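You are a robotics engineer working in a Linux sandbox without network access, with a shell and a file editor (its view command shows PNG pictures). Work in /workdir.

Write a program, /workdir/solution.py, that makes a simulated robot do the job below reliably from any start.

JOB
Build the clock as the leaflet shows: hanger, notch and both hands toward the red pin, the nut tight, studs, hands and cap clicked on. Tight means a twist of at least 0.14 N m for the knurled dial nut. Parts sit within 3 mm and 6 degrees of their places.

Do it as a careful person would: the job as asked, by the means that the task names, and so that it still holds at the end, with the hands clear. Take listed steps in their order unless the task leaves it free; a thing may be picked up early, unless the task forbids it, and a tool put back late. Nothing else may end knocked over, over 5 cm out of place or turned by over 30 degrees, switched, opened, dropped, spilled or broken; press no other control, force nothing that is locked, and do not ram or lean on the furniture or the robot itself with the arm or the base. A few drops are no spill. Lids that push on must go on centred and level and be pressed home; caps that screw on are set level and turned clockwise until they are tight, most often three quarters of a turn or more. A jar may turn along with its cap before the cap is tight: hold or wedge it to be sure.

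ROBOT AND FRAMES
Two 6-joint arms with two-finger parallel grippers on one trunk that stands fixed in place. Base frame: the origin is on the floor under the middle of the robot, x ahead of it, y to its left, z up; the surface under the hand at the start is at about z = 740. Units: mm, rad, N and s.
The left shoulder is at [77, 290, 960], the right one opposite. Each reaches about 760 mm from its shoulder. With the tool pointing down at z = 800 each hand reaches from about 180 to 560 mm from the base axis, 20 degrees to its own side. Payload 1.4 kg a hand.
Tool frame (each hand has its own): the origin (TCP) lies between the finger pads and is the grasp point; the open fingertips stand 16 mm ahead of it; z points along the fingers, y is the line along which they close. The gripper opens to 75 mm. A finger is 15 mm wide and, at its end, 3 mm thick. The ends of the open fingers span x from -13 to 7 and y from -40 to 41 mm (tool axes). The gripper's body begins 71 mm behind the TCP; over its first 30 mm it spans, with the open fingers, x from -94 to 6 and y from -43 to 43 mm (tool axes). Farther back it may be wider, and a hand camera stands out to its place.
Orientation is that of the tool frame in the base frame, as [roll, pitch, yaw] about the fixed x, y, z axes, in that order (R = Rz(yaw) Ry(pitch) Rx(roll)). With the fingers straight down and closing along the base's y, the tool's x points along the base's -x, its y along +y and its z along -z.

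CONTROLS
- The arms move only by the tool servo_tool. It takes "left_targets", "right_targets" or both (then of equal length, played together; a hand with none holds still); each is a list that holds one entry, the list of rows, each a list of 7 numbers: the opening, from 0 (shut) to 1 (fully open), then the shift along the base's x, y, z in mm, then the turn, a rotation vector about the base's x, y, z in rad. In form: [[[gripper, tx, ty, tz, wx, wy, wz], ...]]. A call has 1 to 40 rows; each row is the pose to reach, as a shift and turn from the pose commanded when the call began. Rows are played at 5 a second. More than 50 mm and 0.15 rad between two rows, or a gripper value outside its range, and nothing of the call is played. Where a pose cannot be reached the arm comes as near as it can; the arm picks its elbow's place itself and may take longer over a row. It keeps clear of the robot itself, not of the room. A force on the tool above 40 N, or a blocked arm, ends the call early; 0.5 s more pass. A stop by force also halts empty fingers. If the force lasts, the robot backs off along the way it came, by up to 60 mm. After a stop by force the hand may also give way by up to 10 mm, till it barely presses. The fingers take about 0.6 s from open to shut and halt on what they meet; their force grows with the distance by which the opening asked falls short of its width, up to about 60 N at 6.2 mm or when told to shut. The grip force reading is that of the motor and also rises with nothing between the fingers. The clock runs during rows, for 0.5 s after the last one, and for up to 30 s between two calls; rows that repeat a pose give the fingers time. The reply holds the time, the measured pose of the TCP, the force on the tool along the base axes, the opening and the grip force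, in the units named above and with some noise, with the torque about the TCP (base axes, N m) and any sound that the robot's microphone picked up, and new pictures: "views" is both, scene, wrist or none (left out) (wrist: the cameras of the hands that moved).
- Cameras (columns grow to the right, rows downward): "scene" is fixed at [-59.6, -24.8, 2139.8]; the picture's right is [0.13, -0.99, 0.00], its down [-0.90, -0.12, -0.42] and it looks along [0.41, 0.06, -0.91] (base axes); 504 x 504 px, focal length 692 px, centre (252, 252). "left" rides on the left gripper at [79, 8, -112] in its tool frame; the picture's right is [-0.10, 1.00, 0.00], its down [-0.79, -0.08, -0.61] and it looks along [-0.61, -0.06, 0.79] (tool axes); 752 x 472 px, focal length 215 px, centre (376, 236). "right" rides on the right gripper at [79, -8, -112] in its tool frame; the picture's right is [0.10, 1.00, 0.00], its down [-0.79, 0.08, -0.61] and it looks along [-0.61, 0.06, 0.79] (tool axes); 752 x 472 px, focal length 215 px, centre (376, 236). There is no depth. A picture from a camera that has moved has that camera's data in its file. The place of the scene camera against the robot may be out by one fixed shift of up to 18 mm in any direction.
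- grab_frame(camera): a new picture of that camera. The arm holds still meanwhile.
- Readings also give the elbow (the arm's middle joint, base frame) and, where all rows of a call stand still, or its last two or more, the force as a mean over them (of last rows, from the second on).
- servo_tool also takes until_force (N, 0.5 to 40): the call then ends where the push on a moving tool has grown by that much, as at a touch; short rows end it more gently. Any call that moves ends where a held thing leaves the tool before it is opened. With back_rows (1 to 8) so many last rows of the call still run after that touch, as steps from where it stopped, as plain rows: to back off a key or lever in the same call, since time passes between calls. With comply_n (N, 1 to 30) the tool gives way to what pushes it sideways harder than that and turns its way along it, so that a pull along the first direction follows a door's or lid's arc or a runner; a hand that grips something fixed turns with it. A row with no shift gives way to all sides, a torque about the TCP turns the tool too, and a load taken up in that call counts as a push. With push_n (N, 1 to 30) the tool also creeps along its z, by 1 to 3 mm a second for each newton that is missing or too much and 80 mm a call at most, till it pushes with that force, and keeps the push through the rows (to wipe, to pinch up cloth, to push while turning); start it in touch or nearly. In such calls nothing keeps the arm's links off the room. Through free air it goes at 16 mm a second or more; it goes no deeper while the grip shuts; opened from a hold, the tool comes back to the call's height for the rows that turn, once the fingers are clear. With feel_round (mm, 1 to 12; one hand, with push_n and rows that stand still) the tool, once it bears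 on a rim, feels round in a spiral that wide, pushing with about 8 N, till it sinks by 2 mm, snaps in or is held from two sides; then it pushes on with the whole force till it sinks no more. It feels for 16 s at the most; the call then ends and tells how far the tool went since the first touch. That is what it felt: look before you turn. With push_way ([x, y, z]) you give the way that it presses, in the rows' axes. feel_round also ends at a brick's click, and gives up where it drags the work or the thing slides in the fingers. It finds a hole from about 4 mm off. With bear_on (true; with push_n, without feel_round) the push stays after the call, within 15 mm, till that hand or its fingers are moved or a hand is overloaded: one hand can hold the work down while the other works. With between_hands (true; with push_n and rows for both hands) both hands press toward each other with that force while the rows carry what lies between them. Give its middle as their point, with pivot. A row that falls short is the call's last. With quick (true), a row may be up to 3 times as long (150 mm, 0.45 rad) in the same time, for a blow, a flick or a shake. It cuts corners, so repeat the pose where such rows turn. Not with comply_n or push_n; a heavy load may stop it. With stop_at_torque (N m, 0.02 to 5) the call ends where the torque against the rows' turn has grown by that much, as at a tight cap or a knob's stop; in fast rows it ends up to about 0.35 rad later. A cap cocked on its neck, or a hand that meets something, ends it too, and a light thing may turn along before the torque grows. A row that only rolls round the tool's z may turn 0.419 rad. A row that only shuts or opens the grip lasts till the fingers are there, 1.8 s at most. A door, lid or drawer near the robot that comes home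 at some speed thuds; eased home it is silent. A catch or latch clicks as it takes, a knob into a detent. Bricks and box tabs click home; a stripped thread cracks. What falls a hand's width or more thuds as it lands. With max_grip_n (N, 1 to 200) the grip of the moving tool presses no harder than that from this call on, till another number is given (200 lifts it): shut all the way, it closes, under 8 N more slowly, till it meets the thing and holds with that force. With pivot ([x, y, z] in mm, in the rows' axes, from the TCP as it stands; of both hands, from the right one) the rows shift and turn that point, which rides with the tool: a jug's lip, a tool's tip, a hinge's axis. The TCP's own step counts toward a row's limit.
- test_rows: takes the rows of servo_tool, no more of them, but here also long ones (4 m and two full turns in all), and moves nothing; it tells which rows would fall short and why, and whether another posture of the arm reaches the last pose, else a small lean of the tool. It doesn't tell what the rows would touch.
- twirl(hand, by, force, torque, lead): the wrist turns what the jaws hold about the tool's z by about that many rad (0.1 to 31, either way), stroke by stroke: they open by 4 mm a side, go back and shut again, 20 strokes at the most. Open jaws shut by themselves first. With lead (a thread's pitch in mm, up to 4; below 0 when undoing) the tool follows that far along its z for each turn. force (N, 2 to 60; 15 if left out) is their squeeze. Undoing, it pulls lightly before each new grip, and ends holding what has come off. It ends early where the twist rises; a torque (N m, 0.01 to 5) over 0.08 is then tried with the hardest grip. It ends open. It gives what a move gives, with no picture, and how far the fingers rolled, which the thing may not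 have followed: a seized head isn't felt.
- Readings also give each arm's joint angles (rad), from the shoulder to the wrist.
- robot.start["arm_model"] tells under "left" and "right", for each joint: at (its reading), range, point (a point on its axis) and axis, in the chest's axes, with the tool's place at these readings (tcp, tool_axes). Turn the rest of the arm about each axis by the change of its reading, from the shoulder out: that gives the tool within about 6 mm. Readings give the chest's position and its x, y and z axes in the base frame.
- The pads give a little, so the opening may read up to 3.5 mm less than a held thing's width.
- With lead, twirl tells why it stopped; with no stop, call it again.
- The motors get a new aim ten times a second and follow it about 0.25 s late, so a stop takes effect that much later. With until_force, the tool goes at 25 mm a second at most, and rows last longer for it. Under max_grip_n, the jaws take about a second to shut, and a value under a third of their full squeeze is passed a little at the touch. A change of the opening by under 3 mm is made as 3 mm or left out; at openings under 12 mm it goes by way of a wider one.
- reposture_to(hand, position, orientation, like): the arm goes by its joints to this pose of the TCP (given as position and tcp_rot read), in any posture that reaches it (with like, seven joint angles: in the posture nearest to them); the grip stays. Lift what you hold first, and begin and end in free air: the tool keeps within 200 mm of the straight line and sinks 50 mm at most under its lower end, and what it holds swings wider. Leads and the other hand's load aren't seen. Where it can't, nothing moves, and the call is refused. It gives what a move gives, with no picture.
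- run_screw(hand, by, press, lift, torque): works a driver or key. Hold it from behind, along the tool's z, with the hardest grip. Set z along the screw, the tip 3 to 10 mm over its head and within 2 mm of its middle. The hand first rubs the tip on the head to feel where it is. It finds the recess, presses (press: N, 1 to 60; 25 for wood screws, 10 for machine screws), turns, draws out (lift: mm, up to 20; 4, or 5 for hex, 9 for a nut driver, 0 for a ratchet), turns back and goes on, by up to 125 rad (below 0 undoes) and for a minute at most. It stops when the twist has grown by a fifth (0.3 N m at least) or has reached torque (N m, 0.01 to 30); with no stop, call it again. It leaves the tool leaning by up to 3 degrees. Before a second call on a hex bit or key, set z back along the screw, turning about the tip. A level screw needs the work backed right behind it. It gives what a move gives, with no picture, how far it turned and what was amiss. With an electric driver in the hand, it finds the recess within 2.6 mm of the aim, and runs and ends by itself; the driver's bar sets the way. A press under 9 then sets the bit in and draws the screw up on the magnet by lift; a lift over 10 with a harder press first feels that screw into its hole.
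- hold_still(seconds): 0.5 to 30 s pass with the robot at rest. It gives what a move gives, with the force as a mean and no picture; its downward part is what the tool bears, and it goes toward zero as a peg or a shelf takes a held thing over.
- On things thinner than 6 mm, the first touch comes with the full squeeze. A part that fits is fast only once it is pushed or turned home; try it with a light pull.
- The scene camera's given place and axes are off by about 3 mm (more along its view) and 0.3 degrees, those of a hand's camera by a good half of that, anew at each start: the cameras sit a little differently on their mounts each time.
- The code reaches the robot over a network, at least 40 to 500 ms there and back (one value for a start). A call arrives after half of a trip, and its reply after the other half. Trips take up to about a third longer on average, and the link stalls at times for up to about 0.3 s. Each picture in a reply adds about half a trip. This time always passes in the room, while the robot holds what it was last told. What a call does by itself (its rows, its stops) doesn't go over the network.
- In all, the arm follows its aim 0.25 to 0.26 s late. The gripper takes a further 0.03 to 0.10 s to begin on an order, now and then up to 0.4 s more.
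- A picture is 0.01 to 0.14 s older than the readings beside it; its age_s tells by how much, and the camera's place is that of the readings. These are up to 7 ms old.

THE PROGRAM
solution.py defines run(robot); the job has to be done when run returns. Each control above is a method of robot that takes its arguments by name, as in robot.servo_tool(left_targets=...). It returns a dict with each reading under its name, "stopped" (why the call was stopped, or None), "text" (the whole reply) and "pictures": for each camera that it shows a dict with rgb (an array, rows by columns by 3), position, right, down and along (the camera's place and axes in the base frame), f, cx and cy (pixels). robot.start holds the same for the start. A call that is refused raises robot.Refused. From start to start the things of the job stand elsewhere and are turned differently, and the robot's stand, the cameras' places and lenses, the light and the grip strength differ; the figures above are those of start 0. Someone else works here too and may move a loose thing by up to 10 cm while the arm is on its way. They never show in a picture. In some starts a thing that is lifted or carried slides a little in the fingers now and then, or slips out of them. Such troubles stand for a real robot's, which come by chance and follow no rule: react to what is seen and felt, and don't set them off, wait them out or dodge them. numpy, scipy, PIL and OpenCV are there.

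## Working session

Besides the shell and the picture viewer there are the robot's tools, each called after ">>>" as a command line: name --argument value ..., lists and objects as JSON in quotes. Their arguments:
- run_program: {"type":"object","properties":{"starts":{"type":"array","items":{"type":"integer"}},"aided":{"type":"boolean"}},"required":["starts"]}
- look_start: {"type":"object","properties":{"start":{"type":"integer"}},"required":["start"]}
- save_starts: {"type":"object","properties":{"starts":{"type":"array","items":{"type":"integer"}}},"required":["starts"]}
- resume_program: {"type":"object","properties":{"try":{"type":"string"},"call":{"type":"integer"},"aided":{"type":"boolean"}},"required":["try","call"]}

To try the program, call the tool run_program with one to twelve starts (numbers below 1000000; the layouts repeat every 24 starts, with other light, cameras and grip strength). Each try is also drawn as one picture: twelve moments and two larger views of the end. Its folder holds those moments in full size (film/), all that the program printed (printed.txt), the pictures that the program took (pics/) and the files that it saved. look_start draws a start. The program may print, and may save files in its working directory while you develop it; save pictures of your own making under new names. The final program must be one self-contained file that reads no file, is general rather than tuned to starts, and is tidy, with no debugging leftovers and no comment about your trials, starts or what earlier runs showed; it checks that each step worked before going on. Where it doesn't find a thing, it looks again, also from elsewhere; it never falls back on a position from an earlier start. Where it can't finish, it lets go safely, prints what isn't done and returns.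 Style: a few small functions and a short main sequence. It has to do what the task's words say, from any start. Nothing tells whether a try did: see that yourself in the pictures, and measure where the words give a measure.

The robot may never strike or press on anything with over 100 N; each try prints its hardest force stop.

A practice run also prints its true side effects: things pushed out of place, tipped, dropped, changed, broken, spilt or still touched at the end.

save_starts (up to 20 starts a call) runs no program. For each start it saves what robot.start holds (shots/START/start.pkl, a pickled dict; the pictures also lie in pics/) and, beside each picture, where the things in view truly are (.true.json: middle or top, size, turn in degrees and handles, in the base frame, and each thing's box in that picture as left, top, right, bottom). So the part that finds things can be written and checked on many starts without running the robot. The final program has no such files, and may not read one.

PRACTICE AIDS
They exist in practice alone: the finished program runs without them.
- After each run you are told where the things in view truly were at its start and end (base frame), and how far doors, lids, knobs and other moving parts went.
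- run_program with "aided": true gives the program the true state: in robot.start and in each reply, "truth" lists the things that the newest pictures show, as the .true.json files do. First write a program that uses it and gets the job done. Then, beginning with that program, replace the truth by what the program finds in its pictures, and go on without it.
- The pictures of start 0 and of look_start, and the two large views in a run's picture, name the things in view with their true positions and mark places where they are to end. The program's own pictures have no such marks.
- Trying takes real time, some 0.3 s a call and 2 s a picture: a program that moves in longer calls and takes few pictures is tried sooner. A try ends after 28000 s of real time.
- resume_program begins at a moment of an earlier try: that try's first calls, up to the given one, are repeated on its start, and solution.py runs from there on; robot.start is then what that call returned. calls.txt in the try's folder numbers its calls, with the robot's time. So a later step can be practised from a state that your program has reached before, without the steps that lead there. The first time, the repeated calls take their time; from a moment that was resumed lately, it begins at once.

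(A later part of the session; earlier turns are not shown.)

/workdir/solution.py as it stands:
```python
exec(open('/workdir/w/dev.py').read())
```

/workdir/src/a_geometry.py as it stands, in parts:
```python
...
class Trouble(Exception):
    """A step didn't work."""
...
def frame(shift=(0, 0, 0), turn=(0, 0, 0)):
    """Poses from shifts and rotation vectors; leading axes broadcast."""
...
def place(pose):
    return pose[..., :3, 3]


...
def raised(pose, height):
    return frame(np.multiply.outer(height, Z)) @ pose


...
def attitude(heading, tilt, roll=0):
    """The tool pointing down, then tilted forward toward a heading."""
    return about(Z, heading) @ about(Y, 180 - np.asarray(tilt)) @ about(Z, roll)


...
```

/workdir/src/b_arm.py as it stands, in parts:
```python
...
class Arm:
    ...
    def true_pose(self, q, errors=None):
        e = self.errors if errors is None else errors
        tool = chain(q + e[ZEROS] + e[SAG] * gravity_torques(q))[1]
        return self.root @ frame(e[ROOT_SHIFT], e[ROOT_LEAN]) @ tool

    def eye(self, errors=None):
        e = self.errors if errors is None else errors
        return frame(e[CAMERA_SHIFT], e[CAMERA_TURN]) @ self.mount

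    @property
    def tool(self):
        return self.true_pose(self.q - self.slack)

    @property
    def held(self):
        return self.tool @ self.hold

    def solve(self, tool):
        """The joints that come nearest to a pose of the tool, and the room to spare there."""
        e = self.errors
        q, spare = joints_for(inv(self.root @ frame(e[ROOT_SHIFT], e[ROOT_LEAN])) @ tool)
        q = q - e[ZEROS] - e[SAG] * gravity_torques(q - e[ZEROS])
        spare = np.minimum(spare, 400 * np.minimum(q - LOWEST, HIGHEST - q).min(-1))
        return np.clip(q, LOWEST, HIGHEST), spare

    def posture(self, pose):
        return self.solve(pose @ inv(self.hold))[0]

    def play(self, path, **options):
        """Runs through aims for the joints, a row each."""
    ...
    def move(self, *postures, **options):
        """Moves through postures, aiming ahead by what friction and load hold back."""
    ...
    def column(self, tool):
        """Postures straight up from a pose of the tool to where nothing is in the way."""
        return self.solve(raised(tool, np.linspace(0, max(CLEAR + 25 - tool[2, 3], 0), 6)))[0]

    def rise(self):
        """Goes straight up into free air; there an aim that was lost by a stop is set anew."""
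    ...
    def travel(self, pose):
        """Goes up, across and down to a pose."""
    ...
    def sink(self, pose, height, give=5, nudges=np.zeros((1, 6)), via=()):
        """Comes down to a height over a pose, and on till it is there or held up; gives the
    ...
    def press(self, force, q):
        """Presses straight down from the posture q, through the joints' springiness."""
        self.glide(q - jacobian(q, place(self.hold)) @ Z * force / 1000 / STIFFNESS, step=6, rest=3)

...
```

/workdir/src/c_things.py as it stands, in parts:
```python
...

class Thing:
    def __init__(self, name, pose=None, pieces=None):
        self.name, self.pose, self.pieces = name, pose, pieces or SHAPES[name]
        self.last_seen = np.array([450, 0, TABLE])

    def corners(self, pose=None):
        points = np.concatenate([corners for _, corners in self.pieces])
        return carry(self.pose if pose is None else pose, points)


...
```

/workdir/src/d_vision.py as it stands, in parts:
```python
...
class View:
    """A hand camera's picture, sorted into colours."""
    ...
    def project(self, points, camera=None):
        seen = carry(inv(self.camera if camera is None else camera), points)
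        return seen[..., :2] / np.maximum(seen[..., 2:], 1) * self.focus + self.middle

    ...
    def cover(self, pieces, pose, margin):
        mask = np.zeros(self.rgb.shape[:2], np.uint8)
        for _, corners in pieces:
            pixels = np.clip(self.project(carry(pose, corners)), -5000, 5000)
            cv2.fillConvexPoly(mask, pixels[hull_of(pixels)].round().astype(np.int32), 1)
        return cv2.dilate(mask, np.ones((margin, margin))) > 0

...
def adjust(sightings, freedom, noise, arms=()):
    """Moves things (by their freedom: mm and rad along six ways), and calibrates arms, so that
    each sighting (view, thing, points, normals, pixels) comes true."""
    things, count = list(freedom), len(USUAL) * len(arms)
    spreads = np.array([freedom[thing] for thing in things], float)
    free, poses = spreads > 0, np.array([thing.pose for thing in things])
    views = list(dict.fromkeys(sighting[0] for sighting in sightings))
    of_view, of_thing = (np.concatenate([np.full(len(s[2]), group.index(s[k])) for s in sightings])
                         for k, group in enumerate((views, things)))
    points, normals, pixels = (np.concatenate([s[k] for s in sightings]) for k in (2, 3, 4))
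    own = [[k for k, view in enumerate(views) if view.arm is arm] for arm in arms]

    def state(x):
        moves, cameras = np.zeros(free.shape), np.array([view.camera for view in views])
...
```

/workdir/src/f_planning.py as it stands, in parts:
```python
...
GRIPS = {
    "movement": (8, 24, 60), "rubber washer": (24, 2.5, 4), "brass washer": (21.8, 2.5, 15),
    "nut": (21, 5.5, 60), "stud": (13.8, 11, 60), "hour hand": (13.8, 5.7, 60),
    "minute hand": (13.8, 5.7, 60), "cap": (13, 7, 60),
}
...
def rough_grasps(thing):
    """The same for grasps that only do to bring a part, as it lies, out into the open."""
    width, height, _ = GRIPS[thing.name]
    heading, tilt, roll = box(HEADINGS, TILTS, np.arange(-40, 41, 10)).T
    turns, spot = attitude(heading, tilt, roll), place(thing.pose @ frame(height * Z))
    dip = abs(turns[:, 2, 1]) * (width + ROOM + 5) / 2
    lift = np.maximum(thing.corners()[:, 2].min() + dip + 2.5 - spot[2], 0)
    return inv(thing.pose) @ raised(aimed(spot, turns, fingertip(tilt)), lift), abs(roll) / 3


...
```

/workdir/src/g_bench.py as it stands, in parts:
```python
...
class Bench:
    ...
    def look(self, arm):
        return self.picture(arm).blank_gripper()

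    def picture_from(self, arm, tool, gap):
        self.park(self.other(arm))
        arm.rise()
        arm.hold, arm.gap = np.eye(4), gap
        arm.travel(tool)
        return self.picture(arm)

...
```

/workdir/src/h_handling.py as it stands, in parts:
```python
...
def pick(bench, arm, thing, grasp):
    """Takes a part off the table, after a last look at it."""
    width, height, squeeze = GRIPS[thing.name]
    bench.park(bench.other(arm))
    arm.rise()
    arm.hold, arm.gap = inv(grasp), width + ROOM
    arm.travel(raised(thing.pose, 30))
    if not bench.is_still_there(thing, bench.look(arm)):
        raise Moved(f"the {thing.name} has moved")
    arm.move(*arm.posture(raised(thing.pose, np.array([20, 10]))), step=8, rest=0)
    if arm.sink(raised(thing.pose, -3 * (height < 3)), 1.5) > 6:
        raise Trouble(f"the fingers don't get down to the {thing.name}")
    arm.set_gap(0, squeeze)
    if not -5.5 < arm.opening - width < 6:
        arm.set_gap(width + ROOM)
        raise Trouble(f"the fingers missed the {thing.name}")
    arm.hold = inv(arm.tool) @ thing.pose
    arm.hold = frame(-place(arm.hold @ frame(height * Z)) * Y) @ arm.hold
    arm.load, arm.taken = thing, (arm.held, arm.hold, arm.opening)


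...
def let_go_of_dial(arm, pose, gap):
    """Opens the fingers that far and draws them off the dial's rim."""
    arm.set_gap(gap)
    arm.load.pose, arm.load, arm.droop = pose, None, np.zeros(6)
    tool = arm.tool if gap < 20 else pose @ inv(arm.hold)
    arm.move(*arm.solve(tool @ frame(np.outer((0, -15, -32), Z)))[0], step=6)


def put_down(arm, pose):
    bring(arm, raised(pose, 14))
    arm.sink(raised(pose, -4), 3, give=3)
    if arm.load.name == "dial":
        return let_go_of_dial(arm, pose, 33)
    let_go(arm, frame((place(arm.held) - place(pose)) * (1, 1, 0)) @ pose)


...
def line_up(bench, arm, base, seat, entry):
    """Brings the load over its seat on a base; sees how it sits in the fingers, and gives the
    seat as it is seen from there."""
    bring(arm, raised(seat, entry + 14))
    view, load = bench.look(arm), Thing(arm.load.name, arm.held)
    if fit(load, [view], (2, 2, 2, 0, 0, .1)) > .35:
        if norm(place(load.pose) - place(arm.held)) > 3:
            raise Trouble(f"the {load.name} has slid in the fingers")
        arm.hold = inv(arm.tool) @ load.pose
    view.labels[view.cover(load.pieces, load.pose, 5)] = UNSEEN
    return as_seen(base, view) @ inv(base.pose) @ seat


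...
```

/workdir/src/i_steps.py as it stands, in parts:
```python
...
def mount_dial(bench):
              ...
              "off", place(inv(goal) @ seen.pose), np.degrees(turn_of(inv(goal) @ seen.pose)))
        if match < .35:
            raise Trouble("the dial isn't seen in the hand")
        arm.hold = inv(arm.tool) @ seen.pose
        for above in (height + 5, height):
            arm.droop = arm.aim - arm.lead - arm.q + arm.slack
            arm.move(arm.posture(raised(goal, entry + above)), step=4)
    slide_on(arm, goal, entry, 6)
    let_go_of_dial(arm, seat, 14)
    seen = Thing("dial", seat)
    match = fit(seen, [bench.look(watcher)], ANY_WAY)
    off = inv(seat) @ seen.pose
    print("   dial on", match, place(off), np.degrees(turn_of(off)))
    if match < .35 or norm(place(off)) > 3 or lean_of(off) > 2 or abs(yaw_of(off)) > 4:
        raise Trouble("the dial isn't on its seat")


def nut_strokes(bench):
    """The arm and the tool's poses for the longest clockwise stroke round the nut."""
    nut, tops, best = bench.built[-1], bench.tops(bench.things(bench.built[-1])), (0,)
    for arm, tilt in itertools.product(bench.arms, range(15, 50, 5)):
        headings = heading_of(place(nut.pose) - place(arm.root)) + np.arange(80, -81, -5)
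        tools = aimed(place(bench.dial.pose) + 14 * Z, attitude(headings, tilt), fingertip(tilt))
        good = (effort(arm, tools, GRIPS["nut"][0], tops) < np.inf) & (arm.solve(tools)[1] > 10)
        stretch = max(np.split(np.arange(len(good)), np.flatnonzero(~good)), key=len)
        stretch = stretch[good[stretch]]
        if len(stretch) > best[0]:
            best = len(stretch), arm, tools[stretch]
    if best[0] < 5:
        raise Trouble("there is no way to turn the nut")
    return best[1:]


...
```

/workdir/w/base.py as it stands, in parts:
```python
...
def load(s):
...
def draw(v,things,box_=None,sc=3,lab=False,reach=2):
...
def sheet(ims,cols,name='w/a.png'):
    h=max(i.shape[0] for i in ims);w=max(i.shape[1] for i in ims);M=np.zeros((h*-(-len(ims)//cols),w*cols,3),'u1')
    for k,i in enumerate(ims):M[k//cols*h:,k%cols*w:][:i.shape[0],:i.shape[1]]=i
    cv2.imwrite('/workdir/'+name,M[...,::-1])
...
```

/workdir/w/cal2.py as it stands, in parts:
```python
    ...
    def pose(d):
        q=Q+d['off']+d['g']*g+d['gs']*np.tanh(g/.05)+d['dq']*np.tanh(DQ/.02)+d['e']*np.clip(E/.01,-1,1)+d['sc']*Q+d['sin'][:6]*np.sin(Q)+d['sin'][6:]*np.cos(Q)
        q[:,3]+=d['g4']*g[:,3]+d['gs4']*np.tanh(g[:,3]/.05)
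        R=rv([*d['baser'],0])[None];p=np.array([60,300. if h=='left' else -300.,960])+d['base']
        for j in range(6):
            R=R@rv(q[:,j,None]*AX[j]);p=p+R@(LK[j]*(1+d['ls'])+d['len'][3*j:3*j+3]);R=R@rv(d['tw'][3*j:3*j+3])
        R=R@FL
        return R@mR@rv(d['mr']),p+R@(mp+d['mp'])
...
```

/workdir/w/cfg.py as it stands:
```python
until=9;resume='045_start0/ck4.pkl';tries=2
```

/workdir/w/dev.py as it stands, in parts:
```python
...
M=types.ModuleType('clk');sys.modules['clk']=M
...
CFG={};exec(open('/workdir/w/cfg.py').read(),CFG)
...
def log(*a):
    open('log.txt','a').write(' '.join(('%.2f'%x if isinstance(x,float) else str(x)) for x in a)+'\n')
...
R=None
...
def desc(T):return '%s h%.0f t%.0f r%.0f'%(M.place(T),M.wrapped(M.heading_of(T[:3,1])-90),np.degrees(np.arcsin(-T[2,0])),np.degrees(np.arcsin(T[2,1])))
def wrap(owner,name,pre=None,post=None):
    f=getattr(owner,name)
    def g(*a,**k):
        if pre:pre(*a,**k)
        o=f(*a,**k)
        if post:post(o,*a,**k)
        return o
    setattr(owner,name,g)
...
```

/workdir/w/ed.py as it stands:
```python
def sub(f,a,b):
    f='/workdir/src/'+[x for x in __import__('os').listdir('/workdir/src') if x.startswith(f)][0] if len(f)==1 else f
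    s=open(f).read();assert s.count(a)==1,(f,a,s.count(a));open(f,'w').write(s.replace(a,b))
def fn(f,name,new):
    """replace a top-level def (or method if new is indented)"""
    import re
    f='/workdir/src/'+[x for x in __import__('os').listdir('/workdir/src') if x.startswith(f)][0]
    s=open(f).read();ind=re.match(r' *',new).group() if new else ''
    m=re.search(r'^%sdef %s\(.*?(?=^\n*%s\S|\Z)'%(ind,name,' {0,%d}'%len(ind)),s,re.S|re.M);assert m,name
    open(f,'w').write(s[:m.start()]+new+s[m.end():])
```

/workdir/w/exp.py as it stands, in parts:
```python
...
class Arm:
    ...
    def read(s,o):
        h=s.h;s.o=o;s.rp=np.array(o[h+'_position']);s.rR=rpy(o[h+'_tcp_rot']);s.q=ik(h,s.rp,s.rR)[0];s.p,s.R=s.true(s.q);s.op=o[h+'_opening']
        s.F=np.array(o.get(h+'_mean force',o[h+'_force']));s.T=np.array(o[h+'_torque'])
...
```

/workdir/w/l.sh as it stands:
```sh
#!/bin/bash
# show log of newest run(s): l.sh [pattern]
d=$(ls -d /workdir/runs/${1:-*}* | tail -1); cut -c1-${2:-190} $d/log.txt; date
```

>>> resume_program --try "045_start0" --call 172 --aided true

```text
start 0: the program ran to its end; ended at 586 s after 62 calls; force stops 0; side effects: none; picture: runs/050_start0/film.png
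truly, at the start (base frame, mm): clock movement middle [321.0, 99.0, 769.0], turned 75.0 degrees; poured dial middle [575.0, 285.0, 795.0], turned -125.0 degrees; rubber washer middle [388.0, -110.0, 741.0], turned 148.0 degrees; brass washer middle [513.0, -109.0, 741.0], turned 163.0 degrees; knurled dial nut middle [369.0, -5.0, 744.0], turned 168.0 degrees; hour stud middle [484.0, -323.0, 747.0], turned 104.0 degrees; hour stud middle [671.0, -122.0, 747.0], turned 149.0 degrees; hour stud middle [386.0, -160.0, 747.0], turned 162.0 degrees; hour stud middle [412.0, -64.0, 747.0], turned 130.0 degrees; short hour hand middle [497.0, 338.0, 744.0], turned -66.0 degrees; long minute hand middle [454.0, 424.0, 744.0], turned 110.0 degrees; centre cap middle [397.0, 73.0, 745.0], turned -75.0 degrees
truly, at the end (base frame, mm): clock movement middle [530.0, 49.0, 799.0], turned -90.0 degrees; poured dial middle [519.0, 48.0, 792.0], turned -89.0 degrees; brass washer middle [524.0, -104.0, 741.0], turned 135.0 degrees; knurled dial nut middle [369.0, -5.0, 744.0], turned 168.0 degrees; hour stud middle [484.0, -323.0, 747.0], turned 104.0 degrees; hour stud middle [671.0, -122.0, 747.0], turned 149.0 degrees; hour stud middle [386.0, -160.0, 747.0], turned 162.0 degrees; hour stud middle [412.0, -64.0, 747.0], turned 130.0 degrees; short hour hand middle [497.0, 338.0, 744.0], turned -66.0 degrees; long minute hand middle [454.0, 424.0, 744.0], turned 110.0 degrees; centre cap middle [397.0, 73.0, 745.0], turned -75.0 degrees
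the right arm stopped: stopped in row 6 (right hand): the held thing left the tool; the commanded pose is now the measured one
the brass washer has slid in the fingers
END at step 5 of 15 calls 234 time 585.4 real 112
```

```bash
/workdir/w/l.sh
```

```text
===== 4 the dial call 172 time 0 real 0
##    dial 0.69 [563.5 291.3 792.6]
##    dial in hand 0.75 [ 3.5  1.6 -2.4] [ 0.1  0.4 -0.1] off [ 2.4 -1.6 66.3] [-0.4  1.9 -0.3]
##    dial in hand 0.74 [-0.5  0.8  0.3] [0.1 0.2 0. ] off [-1.7 -2.4 60. ] [-0.  -0.1  0.1]
194     sink r [ 1.3  0.4 20. ] F [-1.9, 0.0, 1.0]
197     sink r [-0.6  0.6  8.2] F [-0.1, 0.4, 1.1]
202     sink r [0.4 0.3 0.6] F [-1.1, 0.7, 0.9]
##    dial on 0.75 [-1.8  1.5  1.4] [-0.1  0.2  0.6]
===== 5 the brass washer call 205 time 510.20 real 70
206 pick right brass washer [ 503.8 -103.2  740. ] lean 0 [ 500.2 -105.   755.5] h27 t30 r0
209   still True [ 504.7 -102.7  740. ] yaw 5.02 TRUE [513.0, -109.0, 741.0] yaw 163.0 tilt 0
212     sink r [-1.3 -0.7  5.2] F [-3.0, -0.3, 6.5]
213   picked, opening 19.60 tool off [2.9 1.8 2.3]
213 line_up right [509.4  54.  814.9] h50 t31 r-0 spare 41
   !! 214 stopped in row 6 (right hand): the held thing left the tool; the commanded pose is now the measured one None 
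## the right arm stopped: stopped in row 6 (right hand): the held thing left the tool; the commanded pose is now the measured one
216 search brass washer [ 504.4 -103.   791. ]
218   found [507.3 -98.  740. ] TRUE [517.0, -103.0, 741.0] yaw 139.0 tilt 0
218 pick right brass washer [507.3 -98.  740. ] lean 0 [503.5 -99.4 755.5] h20 t30 r0
220   still True [508.7 -98.4 740. ] yaw 0.57 TRUE [517.0, -103.0, 741.0] yaw 139.0 tilt 0
223     sink r [-1.4 -2.   5.2] F [-2.4, 0.1, 6.5]
224   picked, opening 19.50 tool off [4.6 0.7 2.2]
224 line_up right [510.2  54.9 814.8] h50 t31 r0 spare 40
## the brass washer has slid in the fingers
228 put_down right [509.1 -99.4 740. ] lean 0 [509.6 -99.2 757.7] h21 t31 r0
231     sink r [2.6 1.  4.3] F [-1.7, -0.9, 2.1]
## END at step 5 of 15 calls 234 time 585.40 real 112
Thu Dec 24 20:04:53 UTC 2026
```

```bash
cd /workdir; cat > w/vv.py <<'EOF'
# vv.py RUN call[:name] ... -> crops with fitted outlines (w/a.png); 'F' suffix = full picture
exec(open('/workdir/w/base.py').read())
d=sorted(glob.glob('/workdir/runs/'+sys.argv[1]+'*'))[-1];ims=[]
def getview(d,n):
    D=pickle.load(open(f'{d}/v{n}.pkl','rb'));v=View.__new__(View);v.rgb=cv2.imdecode(D['rgb'],1);v.camera,v.focus,v.middle,v.tool,v.gap=D['camera'],D['f'],D['mid'],D['tool'],D['gap'];return v,D
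for a in sys.argv[2:]:
    full=a.endswith('F');v,D=getview(d,a.rstrip('F'))
    print(a,[(n,round(float(o),2),place(p).round(1).tolist()) for n,p,o in D['fits']])
    T=[Thing(n,p) for n,p,o in D['fits']];small=[t for t in T if t.name not in('dial','jig')] or T
    if full:ims.append(draw(v,T,sc=1,reach=0));continue
    p=v.project(small[0].corners());c=(p.min(0)+p.max(0))/2;r=int(min(np.ptp(p,axis=0).max()/2+22,190));c=np.clip(c,(0,0),(751,471)).astype(int)
    B=(c[0]-r,c[1]-r,c[0]+r,c[1]+r);ims+=[draw(v,[],B,300/2/r),draw(v,small[:1]+[t for t in T if t not in small],B,300/2/r,reach=0)]
sheet(ims,2 if full else 4)
EOF
ls runs/050_start0; python w/vv.py 050 209 220 228
```

```text
calls.txt
ck5.pkl
film
film.png
log.txt
pics
printed.txt
solution.py
times.txt
v175.pkl
v179.pkl
v186.pkl
v189.pkl
v205.pkl
v209.pkl
v218.pkl
v220.pkl
v227.pkl
209 [('brass washer', 0.88, [504.7, -102.7, 740.0]), ('brass washer', 0.92, [504.7, -102.7, 740.0])]
220 [('brass washer', 0.98, [508.7, -98.4, 740.0]), ('brass washer', 0.98, [508.7, -98.4, 740.0])]Traceback (most recent call last):
  File "/workdir/w/vv.py", line 7, in <module>
    full=a.endswith('F');v,D=getview(d,a.rstrip('F'))
                             ~~~~~~~^^^^^^^^^^^^^^^^^
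  File "/workdir/w/vv.py", line 5, in getview
    D=pickle.load(open(f'{d}/v{n}.pkl','rb'));v=View.__new__(View);v.rgb=cv2.imdecode(D['rgb'],1);v.camera,v.focus,v.middle,v.tool,v.gap=D['camera'],D['f'],D['mid'],D['tool'],D['gap'];return v,D
                  ~~~~^^^^^^^^^^^^^^^^^^^^^^
FileNotFoundError: [Errno 2] No such file or directory: '/workdir/runs/050_start0/v228.pkl'
```

View /workdir/w/a.png

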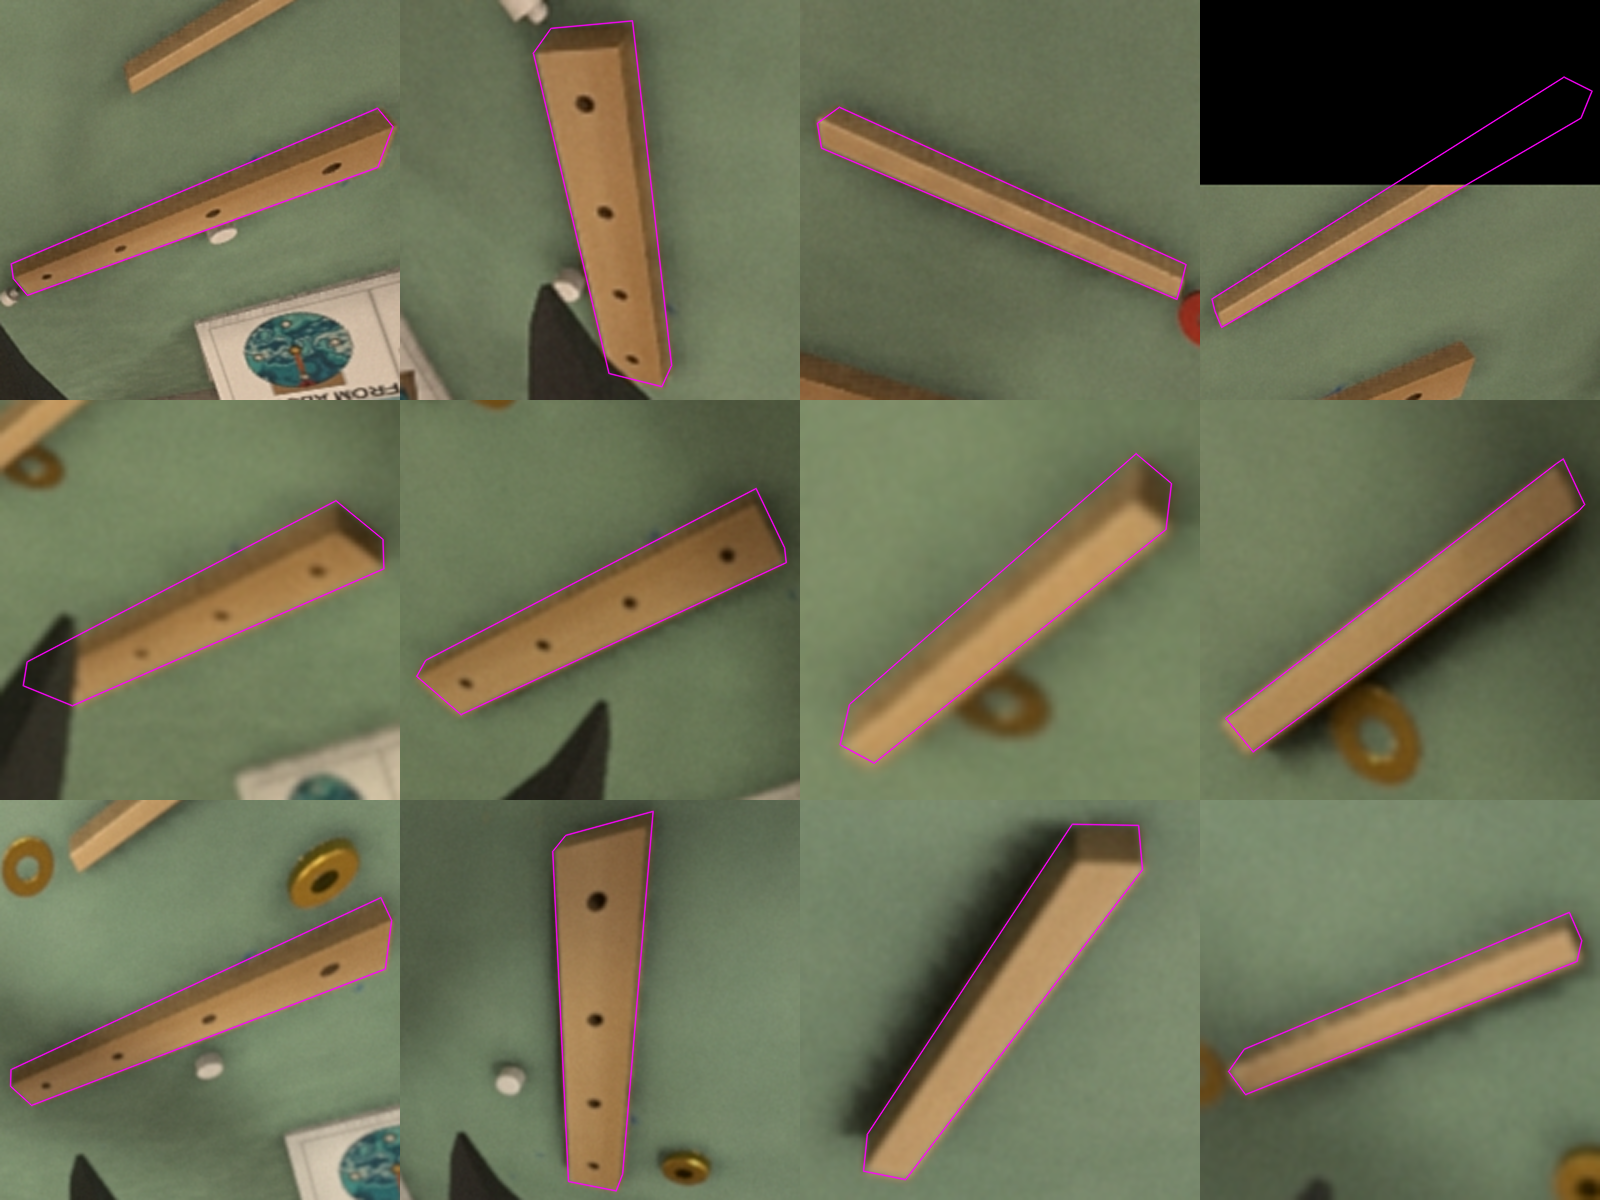

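```bash
cd /workdir; python w/vv.py 050 209 227
```

```text
209 [('brass washer', 0.88, [504.7, -102.7, 740.0]), ('brass washer', 0.92, [504.7, -102.7, 740.0])]
227 [('brass washer', 0.9, [510.6, 57.3, 836.7])]
```

View /workdir/w/a.png

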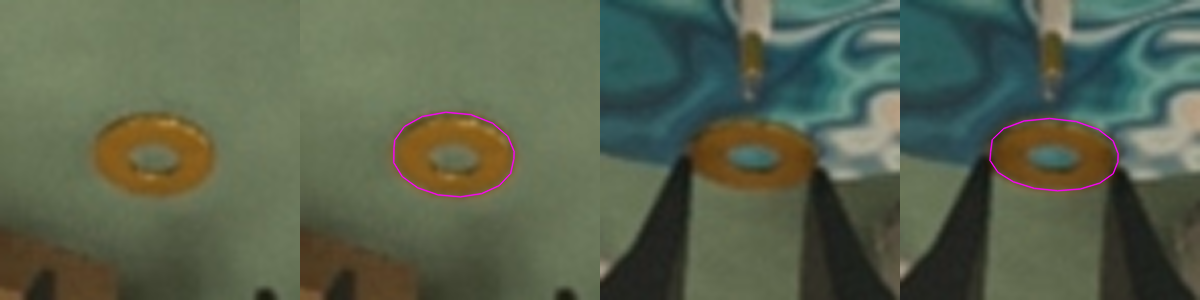

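```bash
cd /workdir; python - <<'EOF'
exec(open('/workdir/w/ed.py').read())
sub('f','''    "movement": (8, 24, 60), "rubber washer": (24, 2.5, 4), "brass washer": (21.8, 2.5, 15),
    "nut": (21, 5.5, 60), "stud": (13.8, 11, 60), "hour hand": (13.8, 5.7, 60),
    "minute hand": (13.8, 5.7, 60), "cap": (13, 7, 60),''','''    "movement": (8, 24, 60), "rubber washer": (24, 4.3, 4), "brass washer": (21.8, 4.3, 15),
    "nut": (21, 6, 60), "stud": (13.8, 11.5, 60), "hour hand": (13.8, 6.2, 60),
    "minute hand": (13.8, 6.2, 60), "cap": (13, 7.5, 60),''')
sub('f','''dip + 2.5 - spot''','''dip + 4.3 - spot''')
sub('h','''    if arm.sink(raised(thing.pose, -3 * (height < 3)), 1.5) > 6:
        raise Trouble(f"the fingers don't get down to the {thing.name}")
''','''    flat = height < 5
    arm.sink(raised(thing.pose, -4 * flat), 1 + 3 * flat, give=3)
    if arm.held[2, 3] > thing.pose[2, 3] + 4.5:
        raise Trouble(f"the fingers don't get down to the {thing.name}")
    arm.press(1.5 * flat, arm.q)
''')
sub('h','''        if norm(place(load.pose) - place(arm.held)) > 3:
            raise Trouble(f"the {load.name} has slid in the fingers")
        arm.hold = inv(arm.tool) @ load.pose
    view.labels[view.cover(load.pieces, load.pose, 5)] = UNSEEN
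''','''        ray, slid = place(load.pose) - place(view.camera), place(load.pose) - place(arm.held)
        arm.hold = inv(arm.tool) @ frame(-.85 * ray * (ray @ slid) / (ray @ ray)) @ load.pose
    view.labels[view.cover(load.pieces, load.pose, 5)] = UNSEEN
''')
sub('h','''    arm.sink(raised(pose, -4), 3, give=3)
''','''    arm.sink(raised(pose, -4), 3, give=3)
    arm.press(0, arm.q)
''')
sub('i','+ 14 * Z, attitude(headings','+ 15.5 * Z, attitude(headings')
EOF
echo "until=9;resume='050_start0/ck5.pkl';tries=2" > w/cfg.py
```

```text
(no output)
```

>>> resume_program --try "050_start0" --call 205 --aided true

```text
start 0: the program ran to its end; ended at 679 s after 62 calls; force stops 0; side effects: none; picture: runs/051_start0/film.png
truly, at the start (base frame, mm): clock movement middle [321.0, 99.0, 769.0], turned 75.0 degrees; poured dial middle [575.0, 285.0, 795.0], turned -125.0 degrees; rubber washer middle [388.0, -110.0, 741.0], turned 148.0 degrees; brass washer middle [513.0, -109.0, 741.0], turned 163.0 degrees; knurled dial nut middle [369.0, -5.0, 744.0], turned 168.0 degrees; hour stud middle [484.0, -323.0, 747.0], turned 104.0 degrees; hour stud middle [671.0, -122.0, 747.0], turned 149.0 degrees; hour stud middle [386.0, -160.0, 747.0], turned 162.0 degrees; hour stud middle [412.0, -64.0, 747.0], turned 130.0 degrees; short hour hand middle [497.0, 338.0, 744.0], turned -66.0 degrees; long minute hand middle [454.0, 424.0, 744.0], turned 110.0 degrees; centre cap middle [397.0, 73.0, 745.0], turned -75.0 degrees
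truly, at the end (base frame, mm): clock movement middle [530.0, 51.0, 799.0], turned -90.0 degrees; poured dial middle [519.0, 50.0, 792.0], turned -90.0 degrees; brass washer middle [519.0, 51.0, 796.0], turned -142.0 degrees; knurled dial nut middle [519.0, 51.0, 807.0], turned -144.0 degrees; hour stud middle [484.0, -323.0, 747.0], turned 104.0 degrees; hour stud middle [671.0, -122.0, 747.0], turned 149.0 degrees; hour stud middle [386.0, -160.0, 747.0], turned 162.0 degrees; hour stud middle [412.0, -64.0, 747.0], turned 130.0 degrees; short hour hand middle [497.0, 338.0, 744.0], turned -66.0 degrees; long minute hand middle [454.0, 424.0, 744.0], turned 110.0 degrees; centre cap middle [397.0, 73.0, 745.0], turned -75.0 degrees
the fingers missed the nut
the fingers missed the nut
END at step 7 of 15 calls 267 time 678.4 real 136
```

```bash
/workdir/w/l.sh
```

```text
===== 5 the brass washer call 205 time 0 real 0
206 pick right brass washer [ 503.8 -103.2  740. ] lean 0 [ 500.2 -105.   757.3] h27 t30 r0
209   still True [ 505.8 -103.6  740. ] yaw -9.68 TRUE [513.0, -109.0, 741.0] yaw 163.0 tilt 0
212     sink r [-2.8  0.3  4.6] F [-2.2, -1.2, 5.2]
213     press r 1.50 [ 502.8 -103.4  741. ] F [1.6, 0.3, 1.4] 
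214   picked, opening 19.60 tool off [-3.2  0.1  1. ]
214 line_up right [505.4  49.1 815.5] h50 t30 r0 spare 42
217   hold change [0.4 0.5 0.3] 0.0 deg seat change [-1.9 -0.7  2.2] held [509.1  55.1 840.7] TRUE [520.0, 49.0, 842.0] yaw -154.0 tilt 0
222     sink r [-0.3  2.5  6.4] F [1.4, -0.1, 1.6]
##    built_in brass washer 0.86 [0.8 0.  0.1] -5.05
225   built [509.9  54.5 793.1] TRUE [520.0, 49.0, 796.0] yaw -142.0 tilt 0
===== 6 the nut call 225 time 560.10 real 39
226 pick left nut [358.4   0.4 740. ] lean 0 [355.4   3.2 759. ] h-43 t30 r0
229   still False [360.1  -0.7 740. ] yaw 11.29 TRUE [369.0, -5.0, 744.0] yaw 168.0 tilt 0
229 pick left nut [360.1  -0.7 740. ] lean 0 [357.5   2.3 759. ] h-49 t30 r0
232   still True [358.7  -2.4 740. ] yaw 14.71 TRUE [369.0, -5.0, 744.0] yaw 168.0 tilt 0
234     sink l [-1.3  0.8 -1.1] F [0.2, 0.1, 2.6]
235     press l 0.00 [357.4  -1.6 739.1] F [0.2, 1.4, 1.0] 
236   picked, opening 19.60 tool off [-1.2  0.8 -1. ]
236 line_up left [504.4  54.6 816.7] h-0 t30 r-0 spare 87
239   hold change [0.3 0.3 0.8] 0.4 deg seat change [-1.6 -0.1  2.2] held [507.7  55.2 841.5] TRUE [518.0, 49.0, 846.0] yaw -146.0 tilt 0
244     sink l [ 0.8 -0.3  6. ] F [-0.6, 1.1, 1.9]
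248     sink l [ 0.5 -0.6  1.6] F [0.1, -0.8, 2.8]
##    built_in nut 0.49 [-0.2  0.7  0.6] -1.93
251   built [509.9  54.5 800.6] TRUE [519.0, 49.0, 807.0] yaw -146.0 tilt 0
===== 7 tightening the nut call 251 time 629.10 real 103
## the fingers missed the nut
## the fingers missed the nut
## END at step 7 of 15 calls 267 time 678.40 real 136
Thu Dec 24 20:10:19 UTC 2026
```

```bash
cd /workdir; python - <<'EOF'
exec(open('/workdir/w/ed.py').read())
sub('c','''    def corners(self''','''    @property
    def is_round(self):
        return self.name in ROUND and abs(self.pose[2, 2]) > .99

    def corners(self''')
sub('c','''

class Thing:''','''ROUND = ("rubber washer", "brass washer", "nut", "stud", "cap")


class Thing:''')
sub('d','''    free, poses = spreads > 0''','''    spreads[[thing.is_round for thing in things], 5] = 0
    free, poses = spreads > 0''')
sub('i','let_go_of_dial(arm, seat, 14)','let_go_of_dial(arm, raised(bench.jig.pose, 49), 14)')
sub('/workdir/w/dev.py',"FITS=[]\n","wrap(M.Arm,'set_gap',None,lambda o,a,g,*r:CFG.get('gaps') and log(R.n,'    gap',g,a.opening,desc(a.tool)))\nFITS=[]\n")
EOF
echo "until=9;resume='051_start0/ck7.pkl';tries=1;gaps=1" > w/cfg.py; python w/vv.py 051 255F 251F; ls runs/051_start0
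```

```text
calls.txt
ck6.pkl
ck7.pkl
film
film.png
log.txt
pics
printed.txt
solution.py
times.txt
v209.pkl
v217.pkl
v225.pkl
v229.pkl
v232.pkl
v239.pkl
v251.pkl
v254.pkl
v261.pklTraceback (most recent call last):
  File "/workdir/w/vv.py", line 7, in <module>
    full=a.endswith('F');v,D=getview(d,a.rstrip('F'))
                             ~~~~~~~^^^^^^^^^^^^^^^^^
  File "/workdir/w/vv.py", line 5, in getview
    D=pickle.load(open(f'{d}/v{n}.pkl','rb'));v=View.__new__(View);v.rgb=cv2.imdecode(D['rgb'],1);v.camera,v.focus,v.middle,v.tool,v.gap=D['camera'],D['f'],D['mid'],D['tool'],D['gap'];return v,D
                  ~~~~^^^^^^^^^^^^^^^^^^^^^^
FileNotFoundError: [Errno 2] No such file or directory: '/workdir/runs/051_start0/v255.pkl'
```

>>> resume_program --try "051_start0" --call 251 --aided true

```text
start 0: the program ran to its end; ended at 657 s after 9 calls; force stops 0; side effects: none; picture: runs/052_start0/film.png
truly, at the start (base frame, mm): clock movement middle [321.0, 99.0, 769.0], turned 75.0 degrees; poured dial middle [575.0, 285.0, 795.0], turned -125.0 degrees; rubber washer middle [388.0, -110.0, 741.0], turned 148.0 degrees; brass washer middle [513.0, -109.0, 741.0], turned 163.0 degrees; knurled dial nut middle [369.0, -5.0, 744.0], turned 168.0 degrees; hour stud middle [484.0, -323.0, 747.0], turned 104.0 degrees; hour stud middle [671.0, -122.0, 747.0], turned 149.0 degrees; hour stud middle [386.0, -160.0, 747.0], turned 162.0 degrees; hour stud middle [412.0, -64.0, 747.0], turned 130.0 degrees; short hour hand middle [497.0, 338.0, 744.0], turned -66.0 degrees; long minute hand middle [454.0, 424.0, 744.0], turned 110.0 degrees; centre cap middle [397.0, 73.0, 745.0], turned -75.0 degrees
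truly, at the end (base frame, mm): clock movement middle [530.0, 50.0, 799.0], turned -90.0 degrees; poured dial middle [519.0, 49.0, 792.0], turned -89.0 degrees; brass washer middle [520.0, 50.0, 796.0], turned -141.0 degrees; knurled dial nut middle [519.0, 50.0, 807.0], turned -144.0 degrees; hour stud middle [484.0, -323.0, 747.0], turned 104.0 degrees; hour stud middle [671.0, -122.0, 747.0], turned 149.0 degrees; hour stud middle [386.0, -160.0, 747.0], turned 162.0 degrees; hour stud middle [412.0, -64.0, 747.0], turned 130.0 degrees; short hour hand middle [497.0, 338.0, 744.0], turned -66.0 degrees; long minute hand middle [454.0, 424.0, 744.0], turned 110.0 degrees; centre cap middle [397.0, 73.0, 745.0], turned -75.0 degrees
the fingers missed the nut
END at step 7 of 15 calls 260 time 656.8 real 22
```

```bash
/workdir/w/l.sh
```

```text
===== 7 tightening the nut call 251 time 0 real 0
257     gap 0 3.60 [509.   51.8 829.6] h51 t15 r-1
258     gap 32 31.60 [510.   50.9 826. ] h52 t15 r-1
## the fingers missed the nut
## END at step 7 of 15 calls 260 time 656.80 real 22
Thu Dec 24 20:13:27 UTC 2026
```

```bash
cd /workdir; python w/vv.py 052 254F; cat > w/t.py <<'EOF'
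exec(open('/workdir/w/dev.py').read())
b,k,n=pickle.load(open('/workdir/runs/051_start0/ck7.pkl','rb'))
a,T=M.nut_strokes(b);print(b.dial.pose,a.name,desc(T[0]),a.solve(T)[1],a.solve(M.raised(T,20))[1],a.solve(M.raised(T,60))[1],a.aim-a.q,a.aim_known)
for q in a.column(T[0]):print(desc(a.true_pose(q)),q*10)
EOF
python w/t.py
```

```text
254F [('dial', 0.62, [508.6, 54.3, 790.1])]
[[  1.   -0.    0.  509.9]
 [  0.    1.    0.   54.5]
 [  0.    0.    1.  787.1]
 [  0.    0.    0.    1. ]] left [509.6  54.1 816.3] h51 t15 r0 [13.9 15.7 17.4 19.  20.6 22.1 23.6 24.9 26.1 27.1 28.1 28.9 29.6 30.1 30.5 30.7 30.8 30.7 30.5 30.2 29.7 29.  28.2 27.3 26.2 25.  23.7 22.3 20.8 19.2 17.6 15.8 14.1] [ 9.4 11.1 12.8 14.5 16.1 17.6 19.  20.3 21.5 22.6 23.5 24.3 25.  25.5 25.9 26.1 26.2 26.2 25.9 25.6 25.1 24.4 23.6 22.7 21.6 20.5 19.2 17.7 16.2 14.7 13.  11.3  9.6] [-10.6  -1.8   1.6   3.2   4.8   6.2   7.6   8.9  10.1  11.2  12.1  12.9  13.6  14.1  14.5  14.7  14.8  14.7  14.5  14.2  13.6  13.   12.2  11.3  10.2   9.1   7.8   6.4   4.9   3.3   1.7  -1.1 -10. ] [-0. -0. -0.  0. -0.  0.] True
[509.5  54.1 816.2] h51 t15 r0 [ -5.   11.3  -8.6  12.1   2.3 -14.1]
[509.5  54.1 830. ] h51 t15 r0 [ -5.   11.3  -9.2  12.6   2.3 -14.1]
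[509.5  54.1 843.7] h51 t15 r0 [ -5.   11.4  -9.9  13.2   2.3 -14.1]
[509.5  54.1 857.5] h51 t15 r0 [ -5.   11.6 -10.8  14.    2.3 -14.1]
[512.4  52.5 871. ] h51 t15 r-1 [ -5.   12.1 -12.3  14.8   2.3 -14.1]
[514.1  51.6 883.5] h51 t15 r-2 [ -5.   11.8 -12.3  14.8   2.3 -14.1]
```

View /workdir/runs/052_start0/film.png

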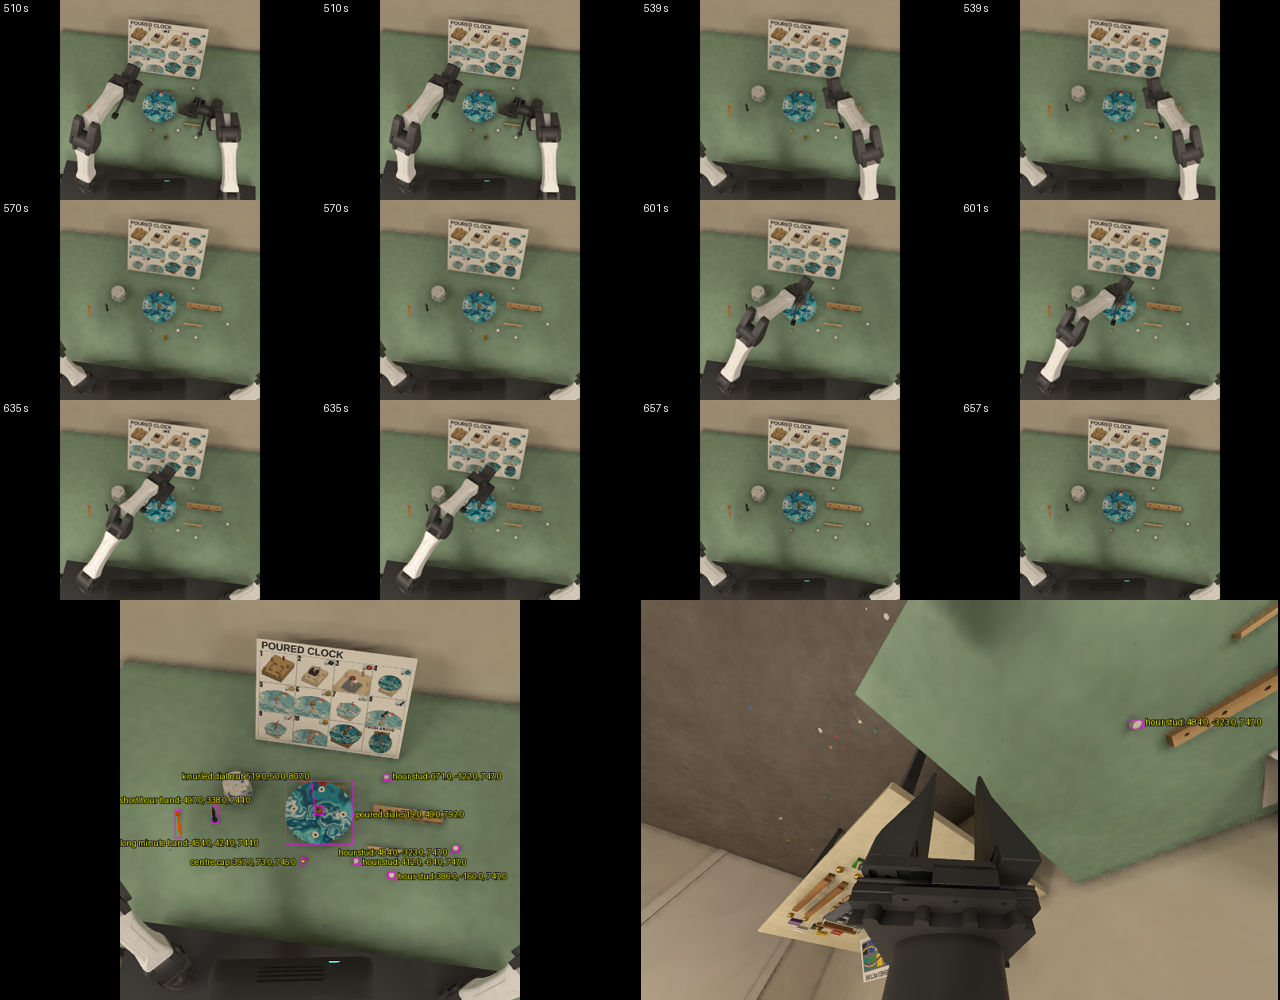

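```bash
cd /workdir; cat > w/cfg.py <<'EOF'
until=0;resume='051_start0/ck7.pkl';tries=1;gaps=1
def extra(M,b,R,log):
    import numpy as np
    a,T=M.nut_strokes(b)
    def rep(s):log(s,M.place(a.tool),M.place(a.true_pose(a.aim)),(a.aim-a.q)*1000,a.lead*1000,a.reply['left_force'],a.reply['time'],[l for l in a.reply['text'].split('\n') if ':' not in l[:22] or 'row' in l])
    b.picture_from(a,M.raised(T[16],40),32);rep('look')
    a.rise();rep('rise')
    a.travel(M.raised(T[0],20));rep('t20')
    a.play([a.aim]*8);rep('rest')
    for h in(15,10,3):a.move(a.posture(M.raised(T[0],h)),step=3);rep(h)
    b.look(a)
    a.play([a.aim]*8);rep('rest')
EOF
```

```text
(no output)
```

>>> resume_program --try "051_start0" --call 251 --aided true

```text
start 0: the program ran to its end; ended at 663 s after 13 calls; force stops 0; side effects: none; picture: runs/053_start0/film.png
truly, at the start (base frame, mm): clock movement middle [321.0, 99.0, 769.0], turned 75.0 degrees; poured dial middle [575.0, 285.0, 795.0], turned -125.0 degrees; rubber washer middle [388.0, -110.0, 741.0], turned 148.0 degrees; brass washer middle [513.0, -109.0, 741.0], turned 163.0 degrees; knurled dial nut middle [369.0, -5.0, 744.0], turned 168.0 degrees; hour stud middle [484.0, -323.0, 747.0], turned 104.0 degrees; hour stud middle [671.0, -122.0, 747.0], turned 149.0 degrees; hour stud middle [386.0, -160.0, 747.0], turned 162.0 degrees; hour stud middle [412.0, -64.0, 747.0], turned 130.0 degrees; short hour hand middle [497.0, 338.0, 744.0], turned -66.0 degrees; long minute hand middle [454.0, 424.0, 744.0], turned 110.0 degrees; centre cap middle [397.0, 73.0, 745.0], turned -75.0 degrees
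truly, at the end (base frame, mm): clock movement middle [530.0, 49.0, 799.0], turned -90.0 degrees; poured dial middle [518.0, 49.0, 792.0], turned -89.0 degrees; brass washer middle [520.0, 49.0, 796.0], turned -142.0 degrees; knurled dial nut middle [519.0, 49.0, 807.0], turned -146.0 degrees; hour stud middle [484.0, -323.0, 747.0], turned 104.0 degrees; hour stud middle [671.0, -122.0, 747.0], turned 149.0 degrees; hour stud middle [386.0, -160.0, 747.0], turned 162.0 degrees; hour stud middle [412.0, -64.0, 747.0], turned 130.0 degrees; short hour hand middle [497.0, 338.0, 744.0], turned -66.0 degrees; long minute hand middle [454.0, 424.0, 744.0], turned 110.0 degrees; centre cap middle [397.0, 73.0, 745.0], turned -75.0 degrees
END at step 7 of 15 calls 264 time 663.2 real 19
```

```bash
/workdir/w/l.sh '' 300
```

```text
look [509.2  55.1 855.2] [510.3  55.7 858.4] [  0.1 -17.9  22.1 -17.7  -0.1   3.5] [ 3.4 -7.   5.  -4.  -3.6  1.3] [-0.5, 0.0, -1.4] 635.30 ["left joints allow a turn about the tool's z of: [2.094, -2.094]"]
rise [509.4  56.2 886.5] [509.6  57.  882.8] [  0.5  20.2 -24.2  15.8  -3.5   2.7] [ 5.1  7.  -5.   4.  -4.  -1.6] [-5.7, 2.8, -2.0] 637.80 ["left joints allow a turn about the tool's z of: [2.094, -2.094]"]
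t20 [515.6  48.1 838. ] [509.2  52.  838.4] [  0.8 -17.8  32.7   9.3   4.8  -3.2] [-5.1 -7.   5.  -4.   4.  -3. ] [11.0, -6.5, 2.6] 643.80 ["left joints allow a turn about the tool's z of: [0.175, -0.524]"]
rest [514.6  48.6 840.9] [509.2  52.  838.4] [ 1.  -3.6 16.2 13.5  5.1 -3.5] [-5.1 -7.   5.  -4.   4.  -3. ] [4.9, -2.1, 0.7] 646.30 ["left joints allow a turn about the tool's z of: [0.175, -0.524]"]
15 [507.8  52.8 829.8] [509.2  52.  833.4] [-0.7 -3.5 -7.3  3.   3.4 -3.9] [-5.1 -7.   5.  -4.   4.  -3. ] [2.8, -1.4, 0.3] 648.00 ["left joints allow a turn about the tool's z of: [0.175, -0.524]"]
10 [508.7  52.3 828.3] [509.2  52.  828.4] [-0.6  1.3 -2.9  0.4  4.3 -3.5] [-5.1 -7.   5.  -4.   4.  -3. ] [-2.8, 0.7, 0.2] 649.70 ["left joints allow a turn about the tool's z of: [0.175, -0.524]"]
3 [508.6  52.4 821.2] [509.1  52.1 820.9] [-0.4  3.2 -5.4  1.7  4.3 -3.2] [-5.1 -6.1  5.  -4.   4.  -3. ] [2.2, -0.2, 1.3] 651.50 ["left joints allow a turn about the tool's z of: [0.349, -0.524]"]
rest [508.6  52.4 821.2] [509.1  52.1 820.9] [-0.3 -0.8  2.7 -4.3  4.  -2.7] [-5.1 -6.1  5.  -4.   4.  -3. ] [1.6, -1.1, 0.7] 654.60 ["left joints allow a turn about the tool's z of: [0.349, -0.524]"]
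## END at step 7 of 15 calls 264 time 663.20 real 19
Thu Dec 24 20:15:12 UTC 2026
```

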